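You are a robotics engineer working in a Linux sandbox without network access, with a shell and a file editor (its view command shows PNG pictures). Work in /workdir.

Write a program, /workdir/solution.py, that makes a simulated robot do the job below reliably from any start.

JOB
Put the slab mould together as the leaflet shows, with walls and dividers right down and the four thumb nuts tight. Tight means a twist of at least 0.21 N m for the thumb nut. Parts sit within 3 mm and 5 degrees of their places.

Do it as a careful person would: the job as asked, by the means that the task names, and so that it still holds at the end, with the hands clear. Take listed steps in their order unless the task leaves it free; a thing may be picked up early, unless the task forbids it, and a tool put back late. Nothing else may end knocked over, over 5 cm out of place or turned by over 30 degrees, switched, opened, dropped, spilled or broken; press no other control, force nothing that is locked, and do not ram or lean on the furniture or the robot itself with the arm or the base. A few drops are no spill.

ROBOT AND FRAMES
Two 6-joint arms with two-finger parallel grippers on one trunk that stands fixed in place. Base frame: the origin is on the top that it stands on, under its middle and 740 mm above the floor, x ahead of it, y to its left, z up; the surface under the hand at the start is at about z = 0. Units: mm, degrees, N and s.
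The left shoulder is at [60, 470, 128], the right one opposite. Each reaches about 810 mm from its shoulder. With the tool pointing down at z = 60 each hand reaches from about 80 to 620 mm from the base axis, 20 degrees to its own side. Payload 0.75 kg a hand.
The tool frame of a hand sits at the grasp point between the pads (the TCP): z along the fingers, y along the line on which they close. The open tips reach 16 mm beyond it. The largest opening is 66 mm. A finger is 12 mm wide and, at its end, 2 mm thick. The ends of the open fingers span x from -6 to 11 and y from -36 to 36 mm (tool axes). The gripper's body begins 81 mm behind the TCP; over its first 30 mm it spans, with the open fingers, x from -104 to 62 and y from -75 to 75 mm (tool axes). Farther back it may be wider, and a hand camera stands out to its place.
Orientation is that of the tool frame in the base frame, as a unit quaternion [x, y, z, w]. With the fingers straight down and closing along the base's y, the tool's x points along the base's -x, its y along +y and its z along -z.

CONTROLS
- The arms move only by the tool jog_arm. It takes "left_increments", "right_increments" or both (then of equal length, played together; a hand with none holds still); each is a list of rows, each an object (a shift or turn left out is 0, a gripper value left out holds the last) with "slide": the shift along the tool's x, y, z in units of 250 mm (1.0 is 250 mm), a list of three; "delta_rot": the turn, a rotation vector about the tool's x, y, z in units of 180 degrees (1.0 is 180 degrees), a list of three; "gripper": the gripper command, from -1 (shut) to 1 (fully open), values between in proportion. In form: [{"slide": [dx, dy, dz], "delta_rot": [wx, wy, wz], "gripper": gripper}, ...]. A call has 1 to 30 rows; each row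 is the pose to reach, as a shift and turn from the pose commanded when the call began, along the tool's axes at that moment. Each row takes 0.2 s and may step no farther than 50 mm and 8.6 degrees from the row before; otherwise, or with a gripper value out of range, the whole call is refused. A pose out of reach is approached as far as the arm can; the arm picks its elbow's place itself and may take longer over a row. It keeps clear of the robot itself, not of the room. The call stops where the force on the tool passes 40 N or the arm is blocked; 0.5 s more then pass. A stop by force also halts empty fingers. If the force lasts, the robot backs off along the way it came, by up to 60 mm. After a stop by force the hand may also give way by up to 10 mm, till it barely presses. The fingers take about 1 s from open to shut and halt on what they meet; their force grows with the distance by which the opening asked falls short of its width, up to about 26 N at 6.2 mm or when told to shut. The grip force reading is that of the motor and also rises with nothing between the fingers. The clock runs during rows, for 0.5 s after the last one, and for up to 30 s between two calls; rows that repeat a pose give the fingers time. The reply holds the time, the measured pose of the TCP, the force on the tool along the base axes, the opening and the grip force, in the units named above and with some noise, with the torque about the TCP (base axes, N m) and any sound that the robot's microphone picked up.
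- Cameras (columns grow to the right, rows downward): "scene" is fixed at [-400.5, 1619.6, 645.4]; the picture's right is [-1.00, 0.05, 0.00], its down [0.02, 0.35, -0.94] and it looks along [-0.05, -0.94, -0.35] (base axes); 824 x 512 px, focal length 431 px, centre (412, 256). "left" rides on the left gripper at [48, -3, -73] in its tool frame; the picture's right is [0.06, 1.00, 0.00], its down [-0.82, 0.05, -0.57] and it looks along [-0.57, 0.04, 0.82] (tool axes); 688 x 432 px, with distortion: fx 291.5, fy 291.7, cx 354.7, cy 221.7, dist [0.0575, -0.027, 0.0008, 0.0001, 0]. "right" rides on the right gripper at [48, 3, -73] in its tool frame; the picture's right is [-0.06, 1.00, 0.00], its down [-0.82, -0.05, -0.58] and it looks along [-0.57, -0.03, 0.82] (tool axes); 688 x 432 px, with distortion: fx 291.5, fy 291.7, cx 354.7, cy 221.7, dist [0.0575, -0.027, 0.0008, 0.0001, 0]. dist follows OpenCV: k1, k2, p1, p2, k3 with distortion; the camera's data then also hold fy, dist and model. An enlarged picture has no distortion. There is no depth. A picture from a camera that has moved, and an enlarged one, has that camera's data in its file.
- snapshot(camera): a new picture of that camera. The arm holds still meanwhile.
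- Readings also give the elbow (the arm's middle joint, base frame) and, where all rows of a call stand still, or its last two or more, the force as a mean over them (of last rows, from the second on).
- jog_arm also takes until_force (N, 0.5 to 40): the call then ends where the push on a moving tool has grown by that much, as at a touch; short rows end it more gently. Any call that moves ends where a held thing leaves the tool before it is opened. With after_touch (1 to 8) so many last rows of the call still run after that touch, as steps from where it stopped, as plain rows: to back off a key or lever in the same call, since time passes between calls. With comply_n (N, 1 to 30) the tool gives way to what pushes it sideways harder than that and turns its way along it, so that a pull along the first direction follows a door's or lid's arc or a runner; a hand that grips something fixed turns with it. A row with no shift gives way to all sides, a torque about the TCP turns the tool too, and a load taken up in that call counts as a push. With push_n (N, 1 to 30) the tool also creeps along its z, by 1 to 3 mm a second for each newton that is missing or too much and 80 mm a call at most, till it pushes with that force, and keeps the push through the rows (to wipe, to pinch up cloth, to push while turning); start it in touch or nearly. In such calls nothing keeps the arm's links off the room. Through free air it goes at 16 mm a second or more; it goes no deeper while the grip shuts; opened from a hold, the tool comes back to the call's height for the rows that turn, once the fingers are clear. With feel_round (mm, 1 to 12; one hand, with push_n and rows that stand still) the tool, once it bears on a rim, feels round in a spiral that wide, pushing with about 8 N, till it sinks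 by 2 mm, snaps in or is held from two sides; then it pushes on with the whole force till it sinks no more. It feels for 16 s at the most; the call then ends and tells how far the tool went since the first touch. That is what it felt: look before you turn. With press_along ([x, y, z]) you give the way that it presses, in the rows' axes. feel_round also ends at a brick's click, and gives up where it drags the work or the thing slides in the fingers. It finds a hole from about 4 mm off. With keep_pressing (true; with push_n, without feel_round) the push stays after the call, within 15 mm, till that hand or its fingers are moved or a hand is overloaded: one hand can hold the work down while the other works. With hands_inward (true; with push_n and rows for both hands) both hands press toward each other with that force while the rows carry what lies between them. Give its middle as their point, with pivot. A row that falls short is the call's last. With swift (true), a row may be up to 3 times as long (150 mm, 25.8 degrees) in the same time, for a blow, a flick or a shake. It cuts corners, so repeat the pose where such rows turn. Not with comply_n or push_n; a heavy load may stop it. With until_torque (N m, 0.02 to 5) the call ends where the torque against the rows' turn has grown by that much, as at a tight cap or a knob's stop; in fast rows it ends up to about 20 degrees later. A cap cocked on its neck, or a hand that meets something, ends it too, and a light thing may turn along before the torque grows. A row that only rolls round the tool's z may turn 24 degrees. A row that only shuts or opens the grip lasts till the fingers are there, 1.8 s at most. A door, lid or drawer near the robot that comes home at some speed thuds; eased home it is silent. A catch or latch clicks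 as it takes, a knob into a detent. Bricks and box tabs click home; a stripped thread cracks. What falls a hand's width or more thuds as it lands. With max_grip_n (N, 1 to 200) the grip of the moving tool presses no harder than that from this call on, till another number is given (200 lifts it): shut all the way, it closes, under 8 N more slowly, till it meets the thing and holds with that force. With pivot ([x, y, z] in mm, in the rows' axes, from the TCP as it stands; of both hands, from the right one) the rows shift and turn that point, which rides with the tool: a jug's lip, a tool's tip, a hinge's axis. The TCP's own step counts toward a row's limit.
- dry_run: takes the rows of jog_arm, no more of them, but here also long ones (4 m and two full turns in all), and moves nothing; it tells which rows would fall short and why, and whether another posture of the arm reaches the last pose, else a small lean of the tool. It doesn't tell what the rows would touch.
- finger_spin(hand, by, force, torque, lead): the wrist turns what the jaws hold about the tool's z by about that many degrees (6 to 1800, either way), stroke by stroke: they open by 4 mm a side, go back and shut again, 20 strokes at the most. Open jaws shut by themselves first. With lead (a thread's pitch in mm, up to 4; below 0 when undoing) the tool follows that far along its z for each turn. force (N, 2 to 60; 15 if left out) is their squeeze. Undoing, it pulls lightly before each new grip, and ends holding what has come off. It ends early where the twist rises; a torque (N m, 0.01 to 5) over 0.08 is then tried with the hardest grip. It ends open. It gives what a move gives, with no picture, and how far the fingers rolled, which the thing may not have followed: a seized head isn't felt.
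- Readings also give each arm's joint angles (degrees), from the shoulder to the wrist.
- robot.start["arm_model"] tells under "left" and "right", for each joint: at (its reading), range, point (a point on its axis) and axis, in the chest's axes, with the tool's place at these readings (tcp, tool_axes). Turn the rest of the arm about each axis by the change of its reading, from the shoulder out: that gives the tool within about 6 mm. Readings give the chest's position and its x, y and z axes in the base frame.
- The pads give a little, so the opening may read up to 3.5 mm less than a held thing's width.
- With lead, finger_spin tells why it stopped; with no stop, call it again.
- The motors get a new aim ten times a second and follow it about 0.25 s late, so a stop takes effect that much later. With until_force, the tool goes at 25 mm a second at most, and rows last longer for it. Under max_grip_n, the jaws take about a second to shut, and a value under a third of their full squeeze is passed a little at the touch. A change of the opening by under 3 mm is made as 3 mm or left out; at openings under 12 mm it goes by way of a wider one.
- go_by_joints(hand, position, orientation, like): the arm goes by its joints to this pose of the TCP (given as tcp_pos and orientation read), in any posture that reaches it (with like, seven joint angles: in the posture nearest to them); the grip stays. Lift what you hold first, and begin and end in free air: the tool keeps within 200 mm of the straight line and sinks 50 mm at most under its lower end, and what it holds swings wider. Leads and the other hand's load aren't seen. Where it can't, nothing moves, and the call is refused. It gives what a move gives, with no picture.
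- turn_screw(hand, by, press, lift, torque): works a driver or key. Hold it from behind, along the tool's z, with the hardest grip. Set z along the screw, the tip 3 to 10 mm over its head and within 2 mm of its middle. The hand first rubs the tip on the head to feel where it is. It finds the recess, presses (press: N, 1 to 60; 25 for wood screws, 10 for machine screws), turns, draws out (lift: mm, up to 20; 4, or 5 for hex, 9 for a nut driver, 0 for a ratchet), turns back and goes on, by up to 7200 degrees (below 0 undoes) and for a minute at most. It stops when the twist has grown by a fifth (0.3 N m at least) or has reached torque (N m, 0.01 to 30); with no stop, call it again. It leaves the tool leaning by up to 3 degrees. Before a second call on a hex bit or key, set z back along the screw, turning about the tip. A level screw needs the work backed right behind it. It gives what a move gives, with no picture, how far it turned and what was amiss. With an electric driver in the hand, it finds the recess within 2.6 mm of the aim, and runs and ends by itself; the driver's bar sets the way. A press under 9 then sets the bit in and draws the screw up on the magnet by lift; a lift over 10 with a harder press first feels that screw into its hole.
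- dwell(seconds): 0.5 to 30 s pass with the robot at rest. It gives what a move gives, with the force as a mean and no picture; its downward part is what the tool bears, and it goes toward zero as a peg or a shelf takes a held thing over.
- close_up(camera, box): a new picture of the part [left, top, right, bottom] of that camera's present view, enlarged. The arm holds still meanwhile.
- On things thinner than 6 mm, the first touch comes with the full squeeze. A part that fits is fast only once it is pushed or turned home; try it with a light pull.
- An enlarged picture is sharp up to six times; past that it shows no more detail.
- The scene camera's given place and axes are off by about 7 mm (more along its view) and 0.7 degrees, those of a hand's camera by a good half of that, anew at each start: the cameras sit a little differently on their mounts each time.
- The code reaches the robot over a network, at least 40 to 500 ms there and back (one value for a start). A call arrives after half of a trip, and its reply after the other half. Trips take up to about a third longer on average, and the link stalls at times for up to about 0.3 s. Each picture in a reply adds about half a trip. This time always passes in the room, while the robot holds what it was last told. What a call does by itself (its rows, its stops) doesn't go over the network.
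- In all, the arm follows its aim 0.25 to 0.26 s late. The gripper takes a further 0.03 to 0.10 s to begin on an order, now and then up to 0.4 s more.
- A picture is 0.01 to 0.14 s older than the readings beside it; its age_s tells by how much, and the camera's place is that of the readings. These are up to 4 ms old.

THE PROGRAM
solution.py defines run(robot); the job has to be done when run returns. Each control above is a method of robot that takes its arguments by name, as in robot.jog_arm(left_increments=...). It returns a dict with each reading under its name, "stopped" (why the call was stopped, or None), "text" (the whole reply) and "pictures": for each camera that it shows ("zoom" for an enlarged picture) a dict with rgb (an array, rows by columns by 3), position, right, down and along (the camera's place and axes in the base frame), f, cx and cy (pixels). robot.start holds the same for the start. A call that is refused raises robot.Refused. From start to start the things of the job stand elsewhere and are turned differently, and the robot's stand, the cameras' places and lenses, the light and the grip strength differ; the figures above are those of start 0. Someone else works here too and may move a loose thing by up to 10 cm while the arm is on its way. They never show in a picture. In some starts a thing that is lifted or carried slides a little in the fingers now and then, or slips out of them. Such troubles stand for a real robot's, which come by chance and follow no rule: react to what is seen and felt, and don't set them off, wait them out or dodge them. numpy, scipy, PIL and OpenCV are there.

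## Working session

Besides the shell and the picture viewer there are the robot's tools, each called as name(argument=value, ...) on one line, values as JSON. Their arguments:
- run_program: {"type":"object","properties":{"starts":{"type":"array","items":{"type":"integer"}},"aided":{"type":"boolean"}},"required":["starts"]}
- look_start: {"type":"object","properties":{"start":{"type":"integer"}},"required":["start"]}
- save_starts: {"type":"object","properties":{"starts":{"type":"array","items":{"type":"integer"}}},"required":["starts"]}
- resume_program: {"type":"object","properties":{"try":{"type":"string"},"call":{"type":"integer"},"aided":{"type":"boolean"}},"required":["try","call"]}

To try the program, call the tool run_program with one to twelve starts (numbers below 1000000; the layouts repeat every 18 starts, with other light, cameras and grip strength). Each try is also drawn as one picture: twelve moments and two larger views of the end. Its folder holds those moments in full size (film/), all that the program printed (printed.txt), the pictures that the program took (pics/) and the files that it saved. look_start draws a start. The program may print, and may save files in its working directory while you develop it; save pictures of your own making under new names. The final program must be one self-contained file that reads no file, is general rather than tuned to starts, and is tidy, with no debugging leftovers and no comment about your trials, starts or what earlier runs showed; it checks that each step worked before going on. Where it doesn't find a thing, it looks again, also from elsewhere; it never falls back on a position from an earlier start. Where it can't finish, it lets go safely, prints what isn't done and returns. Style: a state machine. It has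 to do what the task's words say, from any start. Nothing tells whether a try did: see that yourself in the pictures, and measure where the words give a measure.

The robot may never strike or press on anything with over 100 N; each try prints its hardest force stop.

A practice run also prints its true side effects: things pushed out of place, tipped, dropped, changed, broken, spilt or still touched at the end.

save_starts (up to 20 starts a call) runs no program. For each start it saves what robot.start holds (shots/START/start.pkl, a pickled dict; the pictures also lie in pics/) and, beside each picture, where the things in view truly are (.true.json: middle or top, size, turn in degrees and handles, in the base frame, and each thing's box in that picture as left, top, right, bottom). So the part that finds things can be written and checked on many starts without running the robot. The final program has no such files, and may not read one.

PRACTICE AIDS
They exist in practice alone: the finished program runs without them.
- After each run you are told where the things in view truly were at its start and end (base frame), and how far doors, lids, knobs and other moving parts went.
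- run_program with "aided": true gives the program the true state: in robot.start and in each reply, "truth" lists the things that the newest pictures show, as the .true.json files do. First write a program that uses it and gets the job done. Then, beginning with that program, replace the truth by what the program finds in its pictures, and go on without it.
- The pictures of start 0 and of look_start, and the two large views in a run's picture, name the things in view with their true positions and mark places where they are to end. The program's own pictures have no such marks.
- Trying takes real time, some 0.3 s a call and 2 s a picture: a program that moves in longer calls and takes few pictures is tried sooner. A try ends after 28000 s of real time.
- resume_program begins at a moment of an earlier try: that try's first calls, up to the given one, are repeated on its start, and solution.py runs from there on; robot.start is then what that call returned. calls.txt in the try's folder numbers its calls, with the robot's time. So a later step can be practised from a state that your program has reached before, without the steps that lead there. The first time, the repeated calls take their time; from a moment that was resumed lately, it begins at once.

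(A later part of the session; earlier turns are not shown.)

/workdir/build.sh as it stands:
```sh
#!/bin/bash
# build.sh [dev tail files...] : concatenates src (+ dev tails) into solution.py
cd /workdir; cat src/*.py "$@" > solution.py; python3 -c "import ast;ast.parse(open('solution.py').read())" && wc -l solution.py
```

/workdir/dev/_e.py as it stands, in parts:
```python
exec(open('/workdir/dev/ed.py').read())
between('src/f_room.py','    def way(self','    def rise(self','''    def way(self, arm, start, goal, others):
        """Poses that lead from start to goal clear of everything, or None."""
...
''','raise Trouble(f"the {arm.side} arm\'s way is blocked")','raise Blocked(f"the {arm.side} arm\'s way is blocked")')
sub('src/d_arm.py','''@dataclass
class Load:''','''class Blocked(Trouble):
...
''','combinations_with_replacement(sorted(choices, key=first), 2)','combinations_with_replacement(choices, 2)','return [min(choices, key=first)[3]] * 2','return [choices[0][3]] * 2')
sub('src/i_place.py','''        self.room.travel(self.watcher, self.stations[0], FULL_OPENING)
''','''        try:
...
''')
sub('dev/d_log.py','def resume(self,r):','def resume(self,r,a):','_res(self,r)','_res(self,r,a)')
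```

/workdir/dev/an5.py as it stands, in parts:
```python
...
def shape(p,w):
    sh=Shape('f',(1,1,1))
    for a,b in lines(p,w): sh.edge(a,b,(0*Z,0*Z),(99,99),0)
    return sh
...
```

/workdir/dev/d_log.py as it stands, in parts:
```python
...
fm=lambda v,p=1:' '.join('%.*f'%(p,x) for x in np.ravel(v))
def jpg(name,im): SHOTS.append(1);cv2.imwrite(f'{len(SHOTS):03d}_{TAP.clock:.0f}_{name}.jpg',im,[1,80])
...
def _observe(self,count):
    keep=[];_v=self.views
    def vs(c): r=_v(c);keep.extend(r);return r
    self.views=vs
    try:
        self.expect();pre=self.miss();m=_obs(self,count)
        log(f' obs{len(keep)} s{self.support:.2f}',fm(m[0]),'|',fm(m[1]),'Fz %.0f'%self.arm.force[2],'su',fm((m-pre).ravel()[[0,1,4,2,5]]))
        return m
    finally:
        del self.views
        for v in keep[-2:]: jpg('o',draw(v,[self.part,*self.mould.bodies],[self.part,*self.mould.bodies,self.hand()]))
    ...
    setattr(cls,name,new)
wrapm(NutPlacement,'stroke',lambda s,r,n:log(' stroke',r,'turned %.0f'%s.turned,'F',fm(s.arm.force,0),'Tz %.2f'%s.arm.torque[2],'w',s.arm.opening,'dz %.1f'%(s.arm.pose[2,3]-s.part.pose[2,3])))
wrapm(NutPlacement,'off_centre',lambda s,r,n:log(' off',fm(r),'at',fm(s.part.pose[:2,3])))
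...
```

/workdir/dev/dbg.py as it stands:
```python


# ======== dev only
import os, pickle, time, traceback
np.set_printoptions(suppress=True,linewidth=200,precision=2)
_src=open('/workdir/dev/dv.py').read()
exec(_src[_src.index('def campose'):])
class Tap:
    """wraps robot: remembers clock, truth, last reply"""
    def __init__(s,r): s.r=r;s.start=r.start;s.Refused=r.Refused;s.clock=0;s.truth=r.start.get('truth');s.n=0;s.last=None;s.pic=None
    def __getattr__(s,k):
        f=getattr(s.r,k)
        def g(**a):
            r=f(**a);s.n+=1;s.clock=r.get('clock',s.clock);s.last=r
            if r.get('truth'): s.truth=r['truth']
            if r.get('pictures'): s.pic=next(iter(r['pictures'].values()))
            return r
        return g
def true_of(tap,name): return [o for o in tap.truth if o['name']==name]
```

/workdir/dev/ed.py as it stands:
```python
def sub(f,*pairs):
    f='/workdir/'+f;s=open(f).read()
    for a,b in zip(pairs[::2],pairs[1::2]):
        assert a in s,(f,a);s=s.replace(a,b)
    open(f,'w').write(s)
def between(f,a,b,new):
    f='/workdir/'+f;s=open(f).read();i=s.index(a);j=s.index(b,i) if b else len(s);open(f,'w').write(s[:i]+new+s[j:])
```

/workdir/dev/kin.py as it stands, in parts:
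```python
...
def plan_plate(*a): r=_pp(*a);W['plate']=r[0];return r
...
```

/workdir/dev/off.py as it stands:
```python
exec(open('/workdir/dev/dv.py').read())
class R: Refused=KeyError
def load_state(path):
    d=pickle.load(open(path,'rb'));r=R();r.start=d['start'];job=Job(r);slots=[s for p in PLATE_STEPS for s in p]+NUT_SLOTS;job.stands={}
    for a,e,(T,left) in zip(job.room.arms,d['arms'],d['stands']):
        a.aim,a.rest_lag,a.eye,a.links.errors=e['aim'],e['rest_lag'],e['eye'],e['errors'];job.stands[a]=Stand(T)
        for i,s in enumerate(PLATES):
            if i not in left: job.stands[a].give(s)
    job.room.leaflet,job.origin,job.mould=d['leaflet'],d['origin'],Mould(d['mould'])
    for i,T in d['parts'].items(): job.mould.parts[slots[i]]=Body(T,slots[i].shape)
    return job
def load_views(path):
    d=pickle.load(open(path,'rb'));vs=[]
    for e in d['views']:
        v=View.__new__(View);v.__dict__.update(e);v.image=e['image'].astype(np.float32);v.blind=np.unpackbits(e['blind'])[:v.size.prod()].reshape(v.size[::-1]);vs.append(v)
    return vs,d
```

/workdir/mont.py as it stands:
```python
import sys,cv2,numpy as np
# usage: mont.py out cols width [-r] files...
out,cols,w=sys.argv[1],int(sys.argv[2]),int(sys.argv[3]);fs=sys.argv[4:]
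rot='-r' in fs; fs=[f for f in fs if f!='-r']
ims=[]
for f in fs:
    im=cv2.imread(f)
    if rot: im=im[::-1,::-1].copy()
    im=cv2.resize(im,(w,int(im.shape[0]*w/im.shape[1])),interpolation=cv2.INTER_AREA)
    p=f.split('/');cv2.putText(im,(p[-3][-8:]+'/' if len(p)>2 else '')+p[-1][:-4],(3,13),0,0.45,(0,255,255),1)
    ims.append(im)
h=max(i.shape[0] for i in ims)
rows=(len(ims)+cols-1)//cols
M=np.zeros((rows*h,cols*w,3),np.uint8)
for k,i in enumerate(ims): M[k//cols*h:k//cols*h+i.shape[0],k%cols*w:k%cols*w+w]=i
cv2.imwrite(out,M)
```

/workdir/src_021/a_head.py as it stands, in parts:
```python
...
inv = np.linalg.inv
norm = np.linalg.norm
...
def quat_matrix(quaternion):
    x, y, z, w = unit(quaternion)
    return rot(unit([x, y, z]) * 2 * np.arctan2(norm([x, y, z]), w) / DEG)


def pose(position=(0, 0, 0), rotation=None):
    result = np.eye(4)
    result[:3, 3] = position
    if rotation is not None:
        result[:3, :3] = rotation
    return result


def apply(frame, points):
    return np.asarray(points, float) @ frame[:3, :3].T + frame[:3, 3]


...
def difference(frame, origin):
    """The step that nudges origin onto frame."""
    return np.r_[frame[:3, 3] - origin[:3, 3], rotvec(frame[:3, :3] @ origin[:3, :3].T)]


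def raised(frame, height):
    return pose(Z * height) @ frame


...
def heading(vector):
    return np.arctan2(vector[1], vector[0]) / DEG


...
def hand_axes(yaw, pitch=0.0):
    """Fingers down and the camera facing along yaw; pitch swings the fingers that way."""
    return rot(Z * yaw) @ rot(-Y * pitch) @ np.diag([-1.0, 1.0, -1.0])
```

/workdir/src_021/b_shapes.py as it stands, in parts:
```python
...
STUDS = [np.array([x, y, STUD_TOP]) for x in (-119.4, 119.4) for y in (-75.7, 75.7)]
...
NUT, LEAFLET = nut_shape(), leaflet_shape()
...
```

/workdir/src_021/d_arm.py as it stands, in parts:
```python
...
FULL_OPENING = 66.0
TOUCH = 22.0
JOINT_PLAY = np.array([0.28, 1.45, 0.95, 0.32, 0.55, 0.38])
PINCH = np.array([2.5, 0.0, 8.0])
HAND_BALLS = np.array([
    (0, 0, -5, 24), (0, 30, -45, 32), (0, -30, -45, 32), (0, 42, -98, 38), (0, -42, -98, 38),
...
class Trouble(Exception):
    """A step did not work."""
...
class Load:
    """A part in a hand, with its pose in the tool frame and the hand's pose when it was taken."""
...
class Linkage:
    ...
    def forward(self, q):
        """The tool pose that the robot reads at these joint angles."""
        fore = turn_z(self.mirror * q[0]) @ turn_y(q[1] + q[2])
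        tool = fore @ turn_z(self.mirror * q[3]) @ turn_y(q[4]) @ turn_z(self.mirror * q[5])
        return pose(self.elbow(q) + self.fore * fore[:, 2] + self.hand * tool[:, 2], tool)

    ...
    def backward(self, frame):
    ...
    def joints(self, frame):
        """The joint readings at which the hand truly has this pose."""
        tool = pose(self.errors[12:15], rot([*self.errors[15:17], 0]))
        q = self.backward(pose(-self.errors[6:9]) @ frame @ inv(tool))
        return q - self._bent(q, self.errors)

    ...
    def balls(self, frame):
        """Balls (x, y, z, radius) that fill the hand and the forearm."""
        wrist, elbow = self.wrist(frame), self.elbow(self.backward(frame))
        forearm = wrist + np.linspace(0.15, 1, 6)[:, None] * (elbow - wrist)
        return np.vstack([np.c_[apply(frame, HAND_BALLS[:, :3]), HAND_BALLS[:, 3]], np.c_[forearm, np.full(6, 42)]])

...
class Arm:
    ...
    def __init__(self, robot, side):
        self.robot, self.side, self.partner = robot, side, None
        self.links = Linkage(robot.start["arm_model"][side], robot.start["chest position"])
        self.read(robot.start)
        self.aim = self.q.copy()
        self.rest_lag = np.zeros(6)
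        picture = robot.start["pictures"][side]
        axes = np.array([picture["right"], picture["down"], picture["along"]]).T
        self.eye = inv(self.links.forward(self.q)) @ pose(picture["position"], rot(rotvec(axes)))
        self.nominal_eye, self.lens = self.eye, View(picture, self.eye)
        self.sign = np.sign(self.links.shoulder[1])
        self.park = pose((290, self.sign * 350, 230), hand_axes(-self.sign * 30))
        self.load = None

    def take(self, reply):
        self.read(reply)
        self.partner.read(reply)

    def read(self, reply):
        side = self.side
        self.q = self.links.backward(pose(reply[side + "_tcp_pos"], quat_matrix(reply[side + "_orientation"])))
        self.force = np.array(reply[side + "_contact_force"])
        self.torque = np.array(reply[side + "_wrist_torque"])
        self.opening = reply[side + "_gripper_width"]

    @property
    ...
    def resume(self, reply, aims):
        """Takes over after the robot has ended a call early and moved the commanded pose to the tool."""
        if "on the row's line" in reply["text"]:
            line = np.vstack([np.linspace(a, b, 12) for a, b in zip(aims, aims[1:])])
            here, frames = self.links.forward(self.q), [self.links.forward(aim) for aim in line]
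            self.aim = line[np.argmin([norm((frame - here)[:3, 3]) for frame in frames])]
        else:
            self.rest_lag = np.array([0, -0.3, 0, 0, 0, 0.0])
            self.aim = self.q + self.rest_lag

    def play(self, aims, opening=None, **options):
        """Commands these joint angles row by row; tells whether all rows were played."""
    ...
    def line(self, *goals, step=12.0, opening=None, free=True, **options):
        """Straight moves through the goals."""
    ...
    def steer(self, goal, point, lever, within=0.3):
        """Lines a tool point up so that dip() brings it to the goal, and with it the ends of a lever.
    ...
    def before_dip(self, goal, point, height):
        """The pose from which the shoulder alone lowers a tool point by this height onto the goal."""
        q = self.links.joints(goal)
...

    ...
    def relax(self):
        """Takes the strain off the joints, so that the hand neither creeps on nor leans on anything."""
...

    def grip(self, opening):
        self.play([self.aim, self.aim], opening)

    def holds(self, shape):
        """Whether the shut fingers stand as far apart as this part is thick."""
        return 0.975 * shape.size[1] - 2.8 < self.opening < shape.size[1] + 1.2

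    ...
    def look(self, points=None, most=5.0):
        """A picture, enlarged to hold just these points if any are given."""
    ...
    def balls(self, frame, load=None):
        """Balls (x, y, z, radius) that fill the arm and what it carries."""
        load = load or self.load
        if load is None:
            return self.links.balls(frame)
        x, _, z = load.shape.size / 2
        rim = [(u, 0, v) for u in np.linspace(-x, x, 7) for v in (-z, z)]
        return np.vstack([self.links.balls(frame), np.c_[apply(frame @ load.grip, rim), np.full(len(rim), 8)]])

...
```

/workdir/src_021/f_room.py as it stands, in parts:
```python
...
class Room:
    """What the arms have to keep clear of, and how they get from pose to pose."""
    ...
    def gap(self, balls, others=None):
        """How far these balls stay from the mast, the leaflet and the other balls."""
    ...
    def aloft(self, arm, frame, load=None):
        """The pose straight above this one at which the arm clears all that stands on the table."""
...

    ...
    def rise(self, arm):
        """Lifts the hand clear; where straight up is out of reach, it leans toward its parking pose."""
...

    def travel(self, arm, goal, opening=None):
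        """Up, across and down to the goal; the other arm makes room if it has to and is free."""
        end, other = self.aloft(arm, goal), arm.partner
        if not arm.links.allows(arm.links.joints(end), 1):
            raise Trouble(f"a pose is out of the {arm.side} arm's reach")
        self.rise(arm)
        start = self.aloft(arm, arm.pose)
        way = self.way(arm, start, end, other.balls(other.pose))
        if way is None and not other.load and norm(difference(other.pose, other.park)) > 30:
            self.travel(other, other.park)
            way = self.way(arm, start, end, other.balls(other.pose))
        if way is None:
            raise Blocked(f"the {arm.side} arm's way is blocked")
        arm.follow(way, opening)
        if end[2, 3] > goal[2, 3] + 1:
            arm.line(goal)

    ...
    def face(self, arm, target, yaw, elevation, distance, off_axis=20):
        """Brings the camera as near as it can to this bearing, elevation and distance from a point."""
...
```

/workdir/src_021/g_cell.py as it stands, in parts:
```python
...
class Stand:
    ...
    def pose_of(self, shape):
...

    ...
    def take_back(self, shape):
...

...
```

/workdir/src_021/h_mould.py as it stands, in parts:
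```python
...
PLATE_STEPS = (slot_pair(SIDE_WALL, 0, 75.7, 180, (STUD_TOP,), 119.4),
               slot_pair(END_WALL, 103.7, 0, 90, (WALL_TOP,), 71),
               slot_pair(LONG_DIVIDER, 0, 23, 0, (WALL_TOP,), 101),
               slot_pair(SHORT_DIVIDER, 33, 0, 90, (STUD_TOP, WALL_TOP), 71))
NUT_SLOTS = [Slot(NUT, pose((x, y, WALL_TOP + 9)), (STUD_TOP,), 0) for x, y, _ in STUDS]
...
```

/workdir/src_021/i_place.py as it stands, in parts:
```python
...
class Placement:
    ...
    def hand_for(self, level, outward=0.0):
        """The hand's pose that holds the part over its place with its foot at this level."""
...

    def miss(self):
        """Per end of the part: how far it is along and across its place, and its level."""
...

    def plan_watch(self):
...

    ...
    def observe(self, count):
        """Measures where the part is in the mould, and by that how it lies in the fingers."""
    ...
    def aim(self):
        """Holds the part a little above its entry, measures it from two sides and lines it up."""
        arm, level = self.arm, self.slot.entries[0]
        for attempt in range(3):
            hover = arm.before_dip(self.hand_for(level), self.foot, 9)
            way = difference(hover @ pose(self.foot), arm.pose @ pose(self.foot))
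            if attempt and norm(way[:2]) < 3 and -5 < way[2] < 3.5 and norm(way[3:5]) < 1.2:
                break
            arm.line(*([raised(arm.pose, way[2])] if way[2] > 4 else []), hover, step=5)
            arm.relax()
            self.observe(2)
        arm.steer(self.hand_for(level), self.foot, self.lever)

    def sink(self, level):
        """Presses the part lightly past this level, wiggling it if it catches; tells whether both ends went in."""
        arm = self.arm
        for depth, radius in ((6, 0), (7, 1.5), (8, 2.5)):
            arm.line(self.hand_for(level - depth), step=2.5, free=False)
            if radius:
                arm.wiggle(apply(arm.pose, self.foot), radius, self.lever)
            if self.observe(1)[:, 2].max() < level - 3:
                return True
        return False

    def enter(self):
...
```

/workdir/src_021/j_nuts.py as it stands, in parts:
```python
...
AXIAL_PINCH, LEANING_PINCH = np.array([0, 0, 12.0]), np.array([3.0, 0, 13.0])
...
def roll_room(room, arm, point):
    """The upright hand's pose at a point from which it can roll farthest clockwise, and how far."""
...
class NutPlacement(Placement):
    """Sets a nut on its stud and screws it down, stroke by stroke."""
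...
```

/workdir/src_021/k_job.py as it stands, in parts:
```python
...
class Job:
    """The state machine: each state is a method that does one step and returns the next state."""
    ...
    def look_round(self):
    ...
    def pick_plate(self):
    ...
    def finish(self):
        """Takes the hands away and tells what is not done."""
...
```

```bash
cd /workdir; d=runs/021_start158; python3 mont.py v/a.png 3 460 $d/209*.jpg $d/212*.jpg $d/213*.jpg $d/214*.jpg $d/215*.jpg $d/216*.jpg; python3 - <<'EOF'
exec(open('/workdir/dev/off.py').read())
import glob
fs=sorted(glob.glob('runs/021_start158/state_*.pkl'),key=lambda f:int(f.split('_')[-1][:-4]));print(fs[-3:])
job=load_state(fs[-2]);room=job.room;arm=room.arms[1];m=job.mould
print(apply(m.pose,STUDS).round())
for slot in NUT_SLOTS:
    if slot not in m.parts:
        p=apply(m.pose,slot.pose[:3,3]+20*Z);h,sw=roll_room(room,arm,p);print(p,sw,arm.links.joints(h),heading(-h[:3,0]))
        b=arm.links.balls(h);print(np.c_[b,norm(b[:,:2],axis=1)-35-b[:,3]].round())
EOF
awk '$1>=1760' $d/log.txt | head -24 | cut -c1-150
```

```text
['runs/021_start158/state_683.pkl', 'runs/021_start158/state_834.pkl', 'runs/021_start158/state_1209.pkl']
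[[374.  83.  82.]
 [359. -67.  82.]
 [137. 107.  82.]
 [121. -43.  82.]]
[121.25 -43.14  99.  ] 190 [ 82.89  18.6   90.8   -5.2   73.04 -36.43] 121.83494666773538
[[ 121.  -43.  104.   24.   70.]
 [  96.  -59.  144.   32.   45.]
 [ 147.  -27.  144.   32.   82.]
 [  86.  -65.  197.   38.   35.]
 [ 157.  -21.  197.   38.   85.]
 [ 145.  -81.  187.   27.  104.]
 [  99.   -7.  204.   36.   28.]
 [  81.   21.  207.   34.   15.]
 [ 121.  -43.  244.   45.   49.]
 [ 121.  -43.  299.   45.   49.]
 [ 115.  -85.  313.   42.   66.]
 [ 108. -133.  330.   42.   95.]
 [ 101. -181.  346.   42.  130.]
 [  95. -229.  363.   42.  170.]
 [  88. -276.  379.   42.  213.]
 [  81. -324.  396.   42.  257.]]
1761  follow 20 s0.91 -0.1 0.0
1765  took pitch -0 yaw 45 off -0.9 0.0 -0.5 w 26.9
1765 == carry right thumb nut call 1049
1772  obs1 s0.76 10.4 13.4 99.9 | 10.4 13.4 99.9 Fz -4 su -0.4 0.2 0.2 1.2 1.2
1772 == start_nut right thumb nut call 1052
1780  obs2 s0.75 5.0 7.0 86.1 | 5.0 7.0 86.1 Fz -2 su -0.0 0.3 0.3 -0.4 -0.4
1788  obs2 s0.80 3.1 7.5 85.9 | 3.1 7.5 85.9 Fz 0 su 1.0 0.8 0.8 -0.2 -0.2
1796  obs2 s0.77 2.3 1.6 88.1 | 2.3 1.6 88.1 Fz -1 su -0.2 0.8 0.8 -0.6 -0.6
1801  steer 0.39 -0.21 -0.00 0.01 h 5.8 in 3
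1804  obs1 s0.80 -0.6 -0.2 77.2 | -0.6 -0.2 77.2 Fz 2 su -0.0 -0.4 -0.4 -0.4 -0.4
1819  stroke False turned 189 F -0 3 5 Tz -0.04 w 26.9 dz 14.0
1821  follow 20 s0.88 -0.7 -1.3
1824  follow 20 s0.86 -0.1 0.4
1824  off 1.2 0.2 at 120.0 -33.1
1829  steer 0.63 -0.38 -0.00 -0.02 h 6.0 in 2
1838  stroke False turned 379 F 0 -5 2 Tz 0.09 w 26.7 dz 14.8
1840  follow 22 s0.82 0.3 -0.5
1844  follow 20 s0.88 -0.4 0.8
1844  off 1.8 0.5 at 119.9 -32.8
1848  steer 0.50 -0.05 0.00 -0.04 h -1.6 in 3
1856  stroke False turned 569 F 0 2 2 Tz 0.01 w 26.7 dz 13.1
1858  follow 19 s0.81 0.4 -0.8
1861  follow 20 s0.89 -0.5 0.5
1861  off 1.9 0.3 at 119.9 -33.1
```

View /workdir/v/a.png

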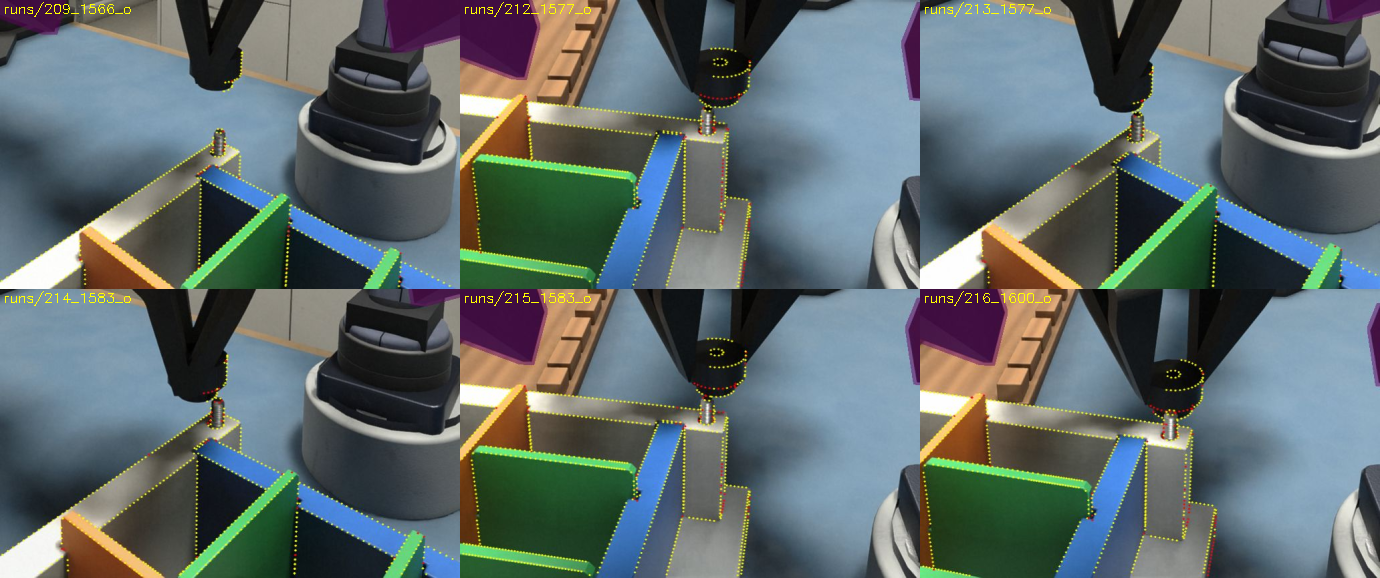

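```bash
cd /workdir; python3 - <<'EOF'
import glob,re,numpy as np
rows=[]
for f in sorted(glob.glob('runs/02[01]_*/log.txt')):
    L=open(f).read().split('\n')
    for i,l in enumerate(L):
        if '== carry' in l and ' obs' in L[i+1]:
            t=L[i+1].split();m=np.array([float(x) for x in t[3:6]+t[7:10]]);su=np.array([float(x) for x in t[-5:]])
            mid=(m[:2]+m[3:5])/2
            n=0
            for k in L[i+3:i+9]:
                if 'obs2' in k: n+=1
                else: break
            rows.append((np.hypot(*mid),f.split('/')[1],l[:40],mid.round(1),su[:2],n))
d=np.array([r[0] for r in rows]);print(len(d),np.percentile(d,[50,75,90,95,99]))
for r in sorted(rows,key=lambda r:-r[0])[:22]: print('%.1f'%r[0],*r[1:])
import collections;print(collections.Counter(r[-1] for r in rows))
EOF
python3 - <<'EOF'
exec(open('/workdir/dev/off.py').read())
job=load_state('runs/021_start158/state_834.pkl');room=job.room;arm=room.arms[1];m=job.mould
slot=[s for s in NUT_SLOTS if s not in m.parts][0]
arm.load=Load(NUT,pose(AXIAL_PINCH+(0,0,3.5),np.diag([-1,1,-1.])))
p=NutPlacement(room,m,arm,slot);p.plan_watch();print(m.pose[:3,3],heading(m.pose[:3,0]))
h=room.aloft(arm,p.hand_for(94))
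for s in p.stations: print(s[:3,3],room.arms[0].links.joints(s),room.gap(room.arms[0].balls(s),arm.balls(h)))
EOF
```

```text
253 [ 1.99060292  3.50178526  8.86374442 12.87605108 17.07444809]
26.1 020_start124 1128 == carry left thumb nut call 647 [ 20.  -16.8] [-0.4  0.4] 3
18.7 021_start158 1178 == carry left thumb nut call 707 [-15.6  10.4] [-1.1 -0.3] 3
17.2 021_start145 1450 == carry right thumb nut call 817 [10.9 13.3] [ 0.8 -0.4] 3
17.0 021_start158 1765 == carry right thumb nut call 1049 [10.4 13.4] [-0.4  0.2] 3
16.4 021_start158 1559 == carry right thumb nut call 921 [10.7 12.4] [ 0.7 -1.2] 3
15.3 021_start146 1033 == carry left thumb nut call 610 [ 10.8 -10.8] [-0.1 -0.7] 3
15.1 020_start116 1138 == carry left thumb nut call 679 [  5.8 -13.9] [ 0.6 -1.7] 3
14.3 021_start161 1096 == carry left thumb nut call 666 [-12.5   7. ] [0.3 0.6] 3
14.2 020_start114 1207 == carry left thumb nut call 706 [  8.2 -11.6] [-2.3  0.7] 3
13.9 020_start112 1110 == carry left thumb nut call 669 [  4.  -13.3] [-0.3 -0.6] 2
13.7 020_start115 1125 == carry left thumb nut call 632 [10.8 -8.4] [ 1.  -1.5] 3
13.7 021_start156 1158 == carry left thumb nut call 669 [  4.2 -13. ] [-1.3 -0.5] 3
13.0 021_start155 1206 == carry left thumb nut call 688 [  7.9 -10.3] [-0.8 -0.5] 3
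12.8 021_start155 1521 == carry right thumb nut call 872 [-10.  -8.] [0.6 0.3] 2
12.3 021_start156 1494 == carry right thumb nut call 877 [-9.5 -7.8] [-0.5  2. ] 3
11.9 020_start108 1444 == carry right thumb nut call 890 [7.1 9.6] [ 1.7 -1.2] 3
11.5 021_start146 1358 == carry right thumb nut call 821 [-9.6 -6.4] [-1.1  0.9] 3
11.3 021_start157 1148 == carry left thumb nut call 692 [-9.5 -6.2] [-0.7  0.7] 3
10.8 021_start161 1374 == carry right thumb nut call 826 [5.  9.6] [ 0.8 -1.4] 3
10.7 020_start113 1375 == carry right thumb nut call 837 [4.8 9.6] [ 0.1 -0.3] 3
10.3 021_start147 1422 == carry left thumb nut call 686 [-10.1  -1.8] [-3.5  3.9] 3
10.3 021_start145 1161 == carry left thumb nut call 668 [-9.6  3.6] [2.4 0.7] 2
Counter({3: 92, 2: 85, 1: 76})
[247.68  20.1    0.  ] 174.19976507621163
[113.84 106.56 191.14] [ 78.21 -17.37 122.22  10.71  40.93 -18.2 ] 33.78170540597402
[263.92   2.76 191.14] [  54.73   42.     39.64   34.77  108.75 -102.35] 44.24189757416839
```

```bash
cd /workdir; cat > dev/p_sync.py <<'EOF'
from scipy.spatial.transform import Rotation as Rot
def run(robot):
    T=Tap(robot);room=Room(T)
    for arm in room.arms: room.travel(arm,arm.park,FULL_OPENING)
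    def sync(arm):
        f=arm.links.forward(arm.aim);t=T.clock;q=arm.q.copy()
        r=T.go_by_joints(hand=arm.side,position=f[:3,3].tolist(),orientation=Rot.from_matrix(f[:3,:3]).as_quat().tolist(),like=np.insert(arm.aim,2,0).tolist())
        arm.take(r);print('sync',round(T.clock-t,1),'moved',arm.q-q,'lag',arm.aim-arm.q,r['stopped'],r['text'].split('\n')[0][:150],r[arm.side+'_joint angles'][2],arm.opening)
    for arm in room.arms:
        s=arm.sign
        A=pose((350,s*80,190),hand_axes(-s*50));B=pose((300,s*380,200),hand_axes(s*100))
        def tour(tag):
            for g in (B,A):
                room.travel(arm,g,30);print(tag,difference(arm.pose,g),'rest',arm.rest_lag)
        tour('clean');sync(arm);tour('after sync')
        arm.aim[5]+=3;tour('desync');sync(arm);arm.rest_lag=np.array([0,-.3,0,0,0,0.]);tour('resync')
        room.travel(arm,arm.park)
EOF
./build.sh dev/dbg.py dev/p_sync.py; python3 - <<'EOF'
import glob,numpy as np
for kind in ('nut','plate'):
  v=[]
  for f in sorted(glob.glob('/workdir/runs/02[01]_*/log.txt')):
    cur=''
    for l in open(f):
        if '==' in l: cur=l
        elif 'obs1' in l and ('start_nut' if kind=='nut' else 'insert_plate') in cur:
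            t=l.split();m=np.array([float(x) for x in t[3:6]+t[7:10]]);v.append((abs(m[[0,1,3,4]]).max(),m[[2,5]].max(),f[14:26],t[0],cur.split()[4]))
  a=np.array([x[0] for x in v]);print(kind,len(a),np.percentile(a,[50,90,99]));print(sorted(v,reverse=True)[:8])
EOF
```

```text
2399 solution.py
nut 98 [0.6   1.3   2.801]
[(np.float64(19.0), np.float64(72.1), '021_start158', '1600', 'thumb'), (np.float64(2.3), np.float64(81.6), '020_start112', '1433', 'thumb'), (np.float64(1.8), np.float64(81.6), '021_start155', '1560', 'thumb'), (np.float64(1.7), np.float64(75.7), '021_start158', '1224', 'thumb'), (np.float64(1.6), np.float64(76.5), '020_start108', '1238', 'thumb'), (np.float64(1.4), np.float64(80.1), '021_start155', '1566', 'thumb'), (np.float64(1.4), np.float64(76.3), '020_start116', '663', 'thumb'), (np.float64(1.4), np.float64(75.0), '020_start108', '955', 'thumb')]
plate 617 [0.8   1.7   2.952]
[(np.float64(5.0), np.float64(21.8), '021_start161', '120', 'side'), (np.float64(4.5), np.float64(24.8), '021_start158', '178', 'side'), (np.float64(4.1), np.float64(63.8), '020_start114', '639', 'short'), (np.float64(3.7), np.float64(82.1), '020_start108', '544', 'short'), (np.float64(3.4), np.float64(21.8), '021_start161', '121', 'side'), (np.float64(3.2), np.float64(18.3), '021_start153', '283', 'end'), (np.float64(3.0), np.float64(70.1), '020_start114', '626', 'short'), (np.float64(2.7), np.float64(77.0), '020_start114', '623', 'short')]
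```

run_program(starts=[0], aided=true)

```text
start 0: the program ran to its end; ended at 112 s after 24 calls; force stops 0; side effects: none; picture: runs/022_start0/film.png
truly, at the start (base frame, mm): mould base middle [304.0, 51.0, 41.0], turned 166.0 degrees; side wall middle [331.0, 419.0, 37.0], turned 174.0 degrees; end wall middle [326.0, 368.0, 37.0], turned 174.0 degrees; long divider middle [321.0, 324.0, 43.0], turned 174.0 degrees; short divider middle [317.0, 285.0, 43.0], turned 174.0 degrees; side wall middle [330.0, -262.0, 37.0], turned 0.0 degrees; end wall middle [330.0, -211.0, 37.0], turned 0.0 degrees; long divider middle [330.0, -167.0, 43.0], turned 0.0 degrees; short divider middle [330.0, -127.0, 43.0], turned 0.0 degrees; thumb nut middle [226.0, 464.0, 9.0], turned 49.0 degrees; thumb nut middle [296.0, -316.0, 21.0], turned 90.0 degrees; thumb nut middle [413.0, 456.0, 14.0], turned 82.0 degrees; thumb nut middle [360.0, -330.0, 21.0], turned -160.0 degrees; plate stand middle [330.0, -218.0, 13.0], turned -90.0 degrees; plate stand middle [326.0, 375.0, 13.0], turned -96.0 degrees; slab mould leaflet middle [594.0, 16.0, 133.0], turned -88.0 degrees
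truly, at the end (base frame, mm): mould base middle [304.0, 51.0, 41.0], turned 166.0 degrees; side wall middle [331.0, 419.0, 37.0], turned 174.0 degrees; end wall middle [326.0, 368.0, 37.0], turned 174.0 degrees; long divider middle [321.0, 324.0, 43.0], turned 174.0 degrees; short divider middle [317.0, 285.0, 43.0], turned 174.0 degrees; side wall middle [330.0, -262.0, 37.0], turned 0.0 degrees; end wall middle [330.0, -211.0, 37.0], turned 0.0 degrees; long divider middle [330.0, -167.0, 43.0], turned 0.0 degrees; short divider middle [330.0, -127.0, 43.0], turned 0.0 degrees; thumb nut middle [226.0, 464.0, 9.0], turned 49.0 degrees; thumb nut middle [296.0, -316.0, 21.0], turned 90.0 degrees; thumb nut middle [413.0, 456.0, 14.0], turned 82.0 degrees; thumb nut middle [360.0, -330.0, 21.0], turned -160.0 degrees; plate stand middle [326.0, 375.0, 13.0], turned -96.0 degrees; plate stand middle [330.0, -218.0, 13.0], turned -90.0 degrees; face cloth middle [311.0, -507.0, 20.0], its own corners [[331.0, -434.0, 5.0], [255.0, -496.0, 3.0], [289.0, -651.0, 3.0], [408.0, -446.0, 5.0]], 35% lying open
clean [-0.3  -1.5  -3.4   0.21  0.42 -0.18] rest [ 0.    0.03 -0.21  0.    0.34  0.15]
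clean [ 0.2  -0.2  -3.1   0.76  0.28  0.46] rest [-0.04 -0.31  0.06  0.    0.03 -0.11]
sync 1.1 moved [ 0.04  0.17  0.13  0.11 -0.1  -0.31] lag [ 0.01 -0.11 -0.27  0.28  0.09 -0.25] None clock: 17.4 0.0 30.0
after sync [-0.3   1.1  -0.4   0.06  0.25 -0.34] rest [ 0.07 -0.34  0.05  0.   -0.05  0.18]
after sync [-3.5   0.5  -8.6   1.15  1.11  0.1 ] rest [-0.03 -0.66 -0.27  0.   -0.21  0.02]
desync [16.5   2.8   0.9  -0.12 -0.5  -2.87] rest [ 0.84 -1.87  0.89  0.    0.1   2.33]
desync [-10.3    0.6   -0.6    0.55   0.37  -1.59] rest [ 0.37 -1.35 -0.02  0.    0.15  2.65]
sync 1.2 moved [-0.05  0.48 -0.86  0.09  0.74  2.62] lag [ 0.08 -0.58 -0.53 -0.18 -0.27  0.15] None clock: 43.2 0.0 30.0
resync [-1.    0.7  -1.5   0.31  0.19  0.07] rest [-0.05 -0.3  -0.15  0.    0.   -0.1 ]
resync [-0.4  -0.4  -8.1   0.8   0.89  0.05] rest [-0.04 -0.76 -0.17  0.   -0.1  -0.11]
clean [-0.1   1.3  -4.    0.38  0.62  0.1 ] rest [ 0.29  0.07 -0.47  0.    0.33  0.45]
clean [-2.9   0.2   1.1  -0.3   0.11 -0.46] rest [ 0.13  0.12 -0.45  0.05  0.1   0.07]
sync 1.0 moved [ 0.    1.08 -0.43 -0.03  0.02 -0.36] lag [ 0.11 -0.18 -0.46 -0.04  0.13 -0.15] None clock: 71.1 0.0 30.0
after sync [-0.7   2.3  -2.   -0.11  0.66  0.1 ] rest [-0.08 -0.13 -0.42  0.05  0.   -0.09]
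after sync [ 1.8  -0.5  -7.8  -0.91  0.59  0.05] rest [ 0.   -0.63 -0.36  0.05 -0.1   0.02]
desync [15.   -1.6   0.9   0.38 -0.28  3.03] rest [ 0.83 -1.79  0.75  0.05  0.14  2.38]
desync [-9.9  -0.7   0.7  -0.65  0.58  1.44] rest [ 0.39 -1.38  0.15  0.05 -0.1   2.66]
sync 1.1 moved [-0.   -0.03  0.   -0.19 -0.12  2.5 ] lag [ 0.1  -0.21 -0.93 -0.    0.05  0.26] None clock: 96.8 0.0 30.0
resync [-2.5  -0.5  -2.3   0.04  0.48  0.02] rest [ 0.04 -0.23 -0.28  0.   -0.01  0.06]
resync [ 0.2  -0.6  -7.7  -1.01  0.54 -0.1 ] rest [ 0.03 -0.62 -0.38  0.   -0.08  0.01]
```

```bash
cd /workdir; python3 - <<'EOF'
exec(open('/workdir/dev/ed.py').read())
sub('src/d_arm.py',
"""        self.rest_lag = np.zeros(6)
""","""        self.rest_lag, self.adrift = np.zeros(6), False
""",
"""        side = self.side
        self.q = self.links.backward(pose(reply[side + "_tcp_pos"], quat_matrix(reply[side + "_orientation"])))
        self.force = np.array(reply[side + "_contact_force"])
        self.torque = np.array(reply[side + "_wrist_torque"])
        self.opening = reply[side + "_gripper_width"]
""","""        position, orientation, angles, self.torque, self.opening = (
            reply[f"{self.side}_{key}"] for key in ("tcp_pos", "orientation", "joint angles", "wrist_torque", "gripper_width"))
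        self.posture = {"position": list(position), "orientation": list(orientation), "like": list(angles)}
        self.q = self.links.backward(pose(position, quat_matrix(orientation)))
""",
"""        if "on the row's line" in reply["text"]:
""","""        self.adrift = True
        if "on the row's line" in reply["text"]:
""",
"""            self.rest_lag = np.array([0, -0.3, 0, 0, 0, 0.0])
            self.aim = self.q + self.rest_lag
""","""            self.aim, self.rest_lag = self.q + SAG, SAG.copy()

    def realign(self):
        \"\"\"Commands the present pose outright, since rows only count from a commanded pose that a stop has blurred.\"\"\"
        self.adrift = False
        with suppress(self.robot.Refused):
            reply = self.robot.go_by_joints(hand=self.side, **self.posture)
            self.aim, self.rest_lag = self.q, SAG.copy()
            self.take(reply)
""",
"PINCH = np.array([2.5, 0.0, 8.0])\n","SAG = np.array([0, -0.3, -0.2, 0, 0, 0])\nPINCH = np.array([2.5, 0.0, 8.0])\n",
"""    def grip(self, opening):
        self.play([self.aim, self.aim], opening)
""","""    def grip(self, opening):
        \"\"\"Opens or shuts the fingers; they get another go if a stop halts them.\"\"\"
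        for _ in range(3):
            if self.play([self.aim, self.aim], opening):
                break
""")
sub('src/d_arm.py','''        position, orientation, angles, self.torque, self.opening = (
            reply[f"{self.side}_{key}"] for key in ("tcp_pos", "orientation", "joint angles", "wrist_torque", "gripper_width"))
''','''        keys = ("tcp_pos", "orientation", "joint angles", "wrist_torque", "gripper_width")
        position, orientation, angles, self.torque, self.opening = (reply[f"{self.side}_{key}"] for key in keys)
''',
'''        """Commands the present pose outright, since rows only count from a commanded pose that a stop has blurred."""''',
'''        """Commands the present pose outright: rows count from the commanded pose, which a stop leaves uncertain."""''')
sub('src/f_room.py',"""        self.rise(arm)
        start = self.aloft(arm, arm.pose)
""","""        self.rise(arm)
        if arm.adrift:
            arm.realign()
        start = self.aloft(arm, arm.pose)
""")
between('src/i_place.py',"        for attempt in range(3):\n            hover","    def sink(",
'''        for attempt in range(6):
            hover = arm.before_dip(self.hand_for(level), self.foot, 9)
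            way = difference(hover @ pose(self.foot), arm.pose @ pose(self.foot))
            slack = 1 if attempt < 3 else 1.9
            if attempt and max(norm(way[:2]) / 3, way[2] / 3.5, -way[2] / 5, norm(way[3:5]) / 1.2) < slack:
                return arm.steer(self.hand_for(level), self.foot, self.lever)
            arm.line(*([raised(arm.pose, way[2])] if way[2] > 4 else []), hover, step=5)
            arm.relax()
            self.observe(2)
        raise Trouble(f"the {self.slot.shape.name} cannot be lined up")

''')
sub('src/i_place.py',"""            if self.observe(1)[:, 2].max() < level - 3:
                return True
        return False
""","""            miss = self.observe(1)
            if abs(miss[:, :2]).max() > 5.5:
                return False
            if miss[:, 2].max() < level - 3:
                return True
        return False
""")
sub('dev/d_log.py',"self.arm.force[2]","TAP.last[self.arm.side+'_contact_force'][2]","fm(s.arm.force,0)","fm(TAP.last[s.arm.side+'_contact_force'],0)")
EOF
grep -h -B3 -A6 Slipped runs/0{18,20,21}_*/log.txt | cut -c1-220; python3 - <<'EOF'
import pickle;s=pickle.load(open('/workdir/shots/0/start.pkl','rb'));print({k:type(v) for k,v in s.items()});print(type(s['left_tcp_pos'][0]))
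EOF
```

```text
 139 == choose left side wall call 73
 139 == pick_plate right side wall call 73
 158  STOP right stopped in row 8 (right hand): the held thing left the tool; the commanded pose is now the measured one 276 -268 149 []
 158 TROUBLE Slipped('a part slipped out of the fingers') ['pick_plate:2083', 'rise:1060', 'line:725', 'follow:706', 'play:691']
 158 == pick_plate right side wall call 82
 172 == carry right side wall call 91
 181  obs1 s0.95 1.2 -1.6 91.7 | 1.1 -0.8 99.1 Fz -7 su 0.5 -0.0 0.1 -3.4 0.1
 181 == insert_plate right side wall call 94
 188  obs2 s0.96 0.7 -0.1 83.6 | 0.7 -0.8 82.2 Fz -2 su 0.7 0.2 -0.5 0.7 -0.1
 196  obs2 s0.95 -1.2 1.0 95.2 | -1.3 1.1 91.6 Fz -5 su -0.5 0.1 0.4 0.5 0.8
--
 182 == choose right side wall call 103
 182 == pick_plate left end wall call 103
 198  STOP left stopped in row 7 (left hand): the held thing left the tool; the commanded pose is now the measured one 266 301 135 []
 198 TROUBLE Slipped('a part slipped out of the fingers') ['pick_plate:2205', 'rise:1070', 'line:727', 'follow:708', 'play:693']
 198   truth [('mould', '253 2 41', 0), ('side ', '248 77 45', 0), ('end w', '278 299 37', 0), ('long ', '279 255 43', 0), ('short', '283 215 43', 0), ('side ', '258 -73 45', 0), ('end w', '281 -262 37', 0), ('long ', '2
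 198 == pick_plate left end wall call 113
 210 == carry left end wall call 122
 224  obs1 s0.97 2.2 -3.6 85.6 | 2.2 -1.9 88.8 Fz -5 su 1.5 -3.3 -1.3 -10.3 -9.3
 224 == insert_plate left end wall call 126
 232  obs2 s0.87 -0.7 -0.4 72.9 | -0.7 -1.7 71.9 Fz -2 su -0.6 1.2 0.1 0.5 0.2
{'stopped': <class 'NoneType'>, 'text': <class 'str'>, 'clock': <class 'float'>, 'left_tcp_pos': <class 'list'>, 'left_orientation': <class 'list'>, 'left_contact_force': <class 'list'>, 'left_wrist_torque': <class 'list'>, 'left_gripper_width': <class 'float'>, 'left_grasp_force': <class 'float'>, 'left_joint angles': <class 'list'>, 'left_elbow': <class 'list'>, 'right_tcp_pos': <class 'list'>, 'right_orientation': <class 'list'>, 'right_contact_force': <class 'list'>, 'right_wrist_torque': <class 'list'>, 'right_gripper_width': <class 'float'>, 'right_grasp_force': <class 'float'>, 'right_joint angles': <class 'list'>, 'right_elbow': <class 'list'>, 'chest position': <class 'list'>, 'chest axes': <class 'list'>, 'pictures': <class 'dict'>, 'arm_model': <class 'dict'>}
<class 'float'>
```

```bash
cd /workdir; python3 - <<'EOF'
exec(open('/workdir/dev/ed.py').read())
sub('src/d_arm.py',"for u in np.linspace(-x, x, 7) for v in (-z, z)]","for u in np.linspace(-x, x, 7) for v in (-z - SLIDE, z)]",
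'''        """Balls (x, y, z, radius) that fill the arm and what it carries."""''','''        """Balls (x, y, z, radius) that fill the arm and what it carries, even if that slides down a little."""''',
"TOUCH = 22.0\n","TOUCH = 22.0\nSLIDE = 8.0\n")
EOF
cat > dev/p_drop.py <<'EOF'
def run(robot):
    global TAP,START
    START=robot.start;TAP=Tap(robot);job=Job(TAP);job.look_round();room=job.room;rng=np.random.default_rng(int(os.getcwd().split('start')[-1]))
    for pair in PLATE_STEPS[::1]:
      for arm in room.arms:
        job.arm,job.slot=arm,pair[0]
        shape=pair[0].shape
        try:
            job.slot=min(pair,key=lambda s:plan_plate(room,arm,job.stands[arm].pose_of(shape),s,job.mould)[0])
            real=room.rise;h=rng.uniform(45,80)
            def rise(a):
                if a.load: a.line(raised(a.pose,h))
                else: real(a)
            room.rise=rise;job.pick_plate();room.rise=real
            drift=(arm.pose-arm.load.source)[:3,3]
            arm.grip(shape.size[1]+3);arm.load=None;job.stands[arm].take_back(shape);room.rise(arm)
            p=job.stands[arm].pose_of(shape);room.face(arm,p[:3,3],heading(p[:3,3]-arm.links.shoulder),65,300,16);v=arm.look();jpg('drop',v.image[::-1,::-1,::-1].clip(0,255).astype(np.uint8))
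            o=[o for o in TAP.truth if o['name']==shape.name and o['centre'][1]*arm.sign>0]
            print(arm.side,shape.name,'drift',fm(drift),[(fm(apply(inv(p),x['centre']),0),x.get('tilt')) for x in o])
        except Trouble as t: room.rise=real;print(arm.side,shape.name,t)
    job.finish()
EOF
./build.sh dev/dbg.py dev/d_log.py dev/p_drop.py; python3 dev/kin.py 10 11 0;python3 dev/kin.py 28 29 1; python3 dev/kin.py 46 47 1;python3 dev/kin.py 3 4 0
```

```text
2541 solution.py
10 L10 done 12 drag [-22. -13.   9.] plate 9 nut 7 turns 1 sweep 300 gap  mould (-1, 'insert_plate short divider')   7s
28 L10 done 12 drag [-23.  -9.  -1.] plate 18 nut 3 turns 1 sweep 300 gap  mould    6s
46 L10 done 12 drag [ -7. -20.  19.] plate 5 nut 3 turns 1 sweep 300 gap  mould    7s
3 L3 done 12 drag [0. 0. 0.] plate 1 nut 13 turns 2 sweep 300 gap  mould    7s
```

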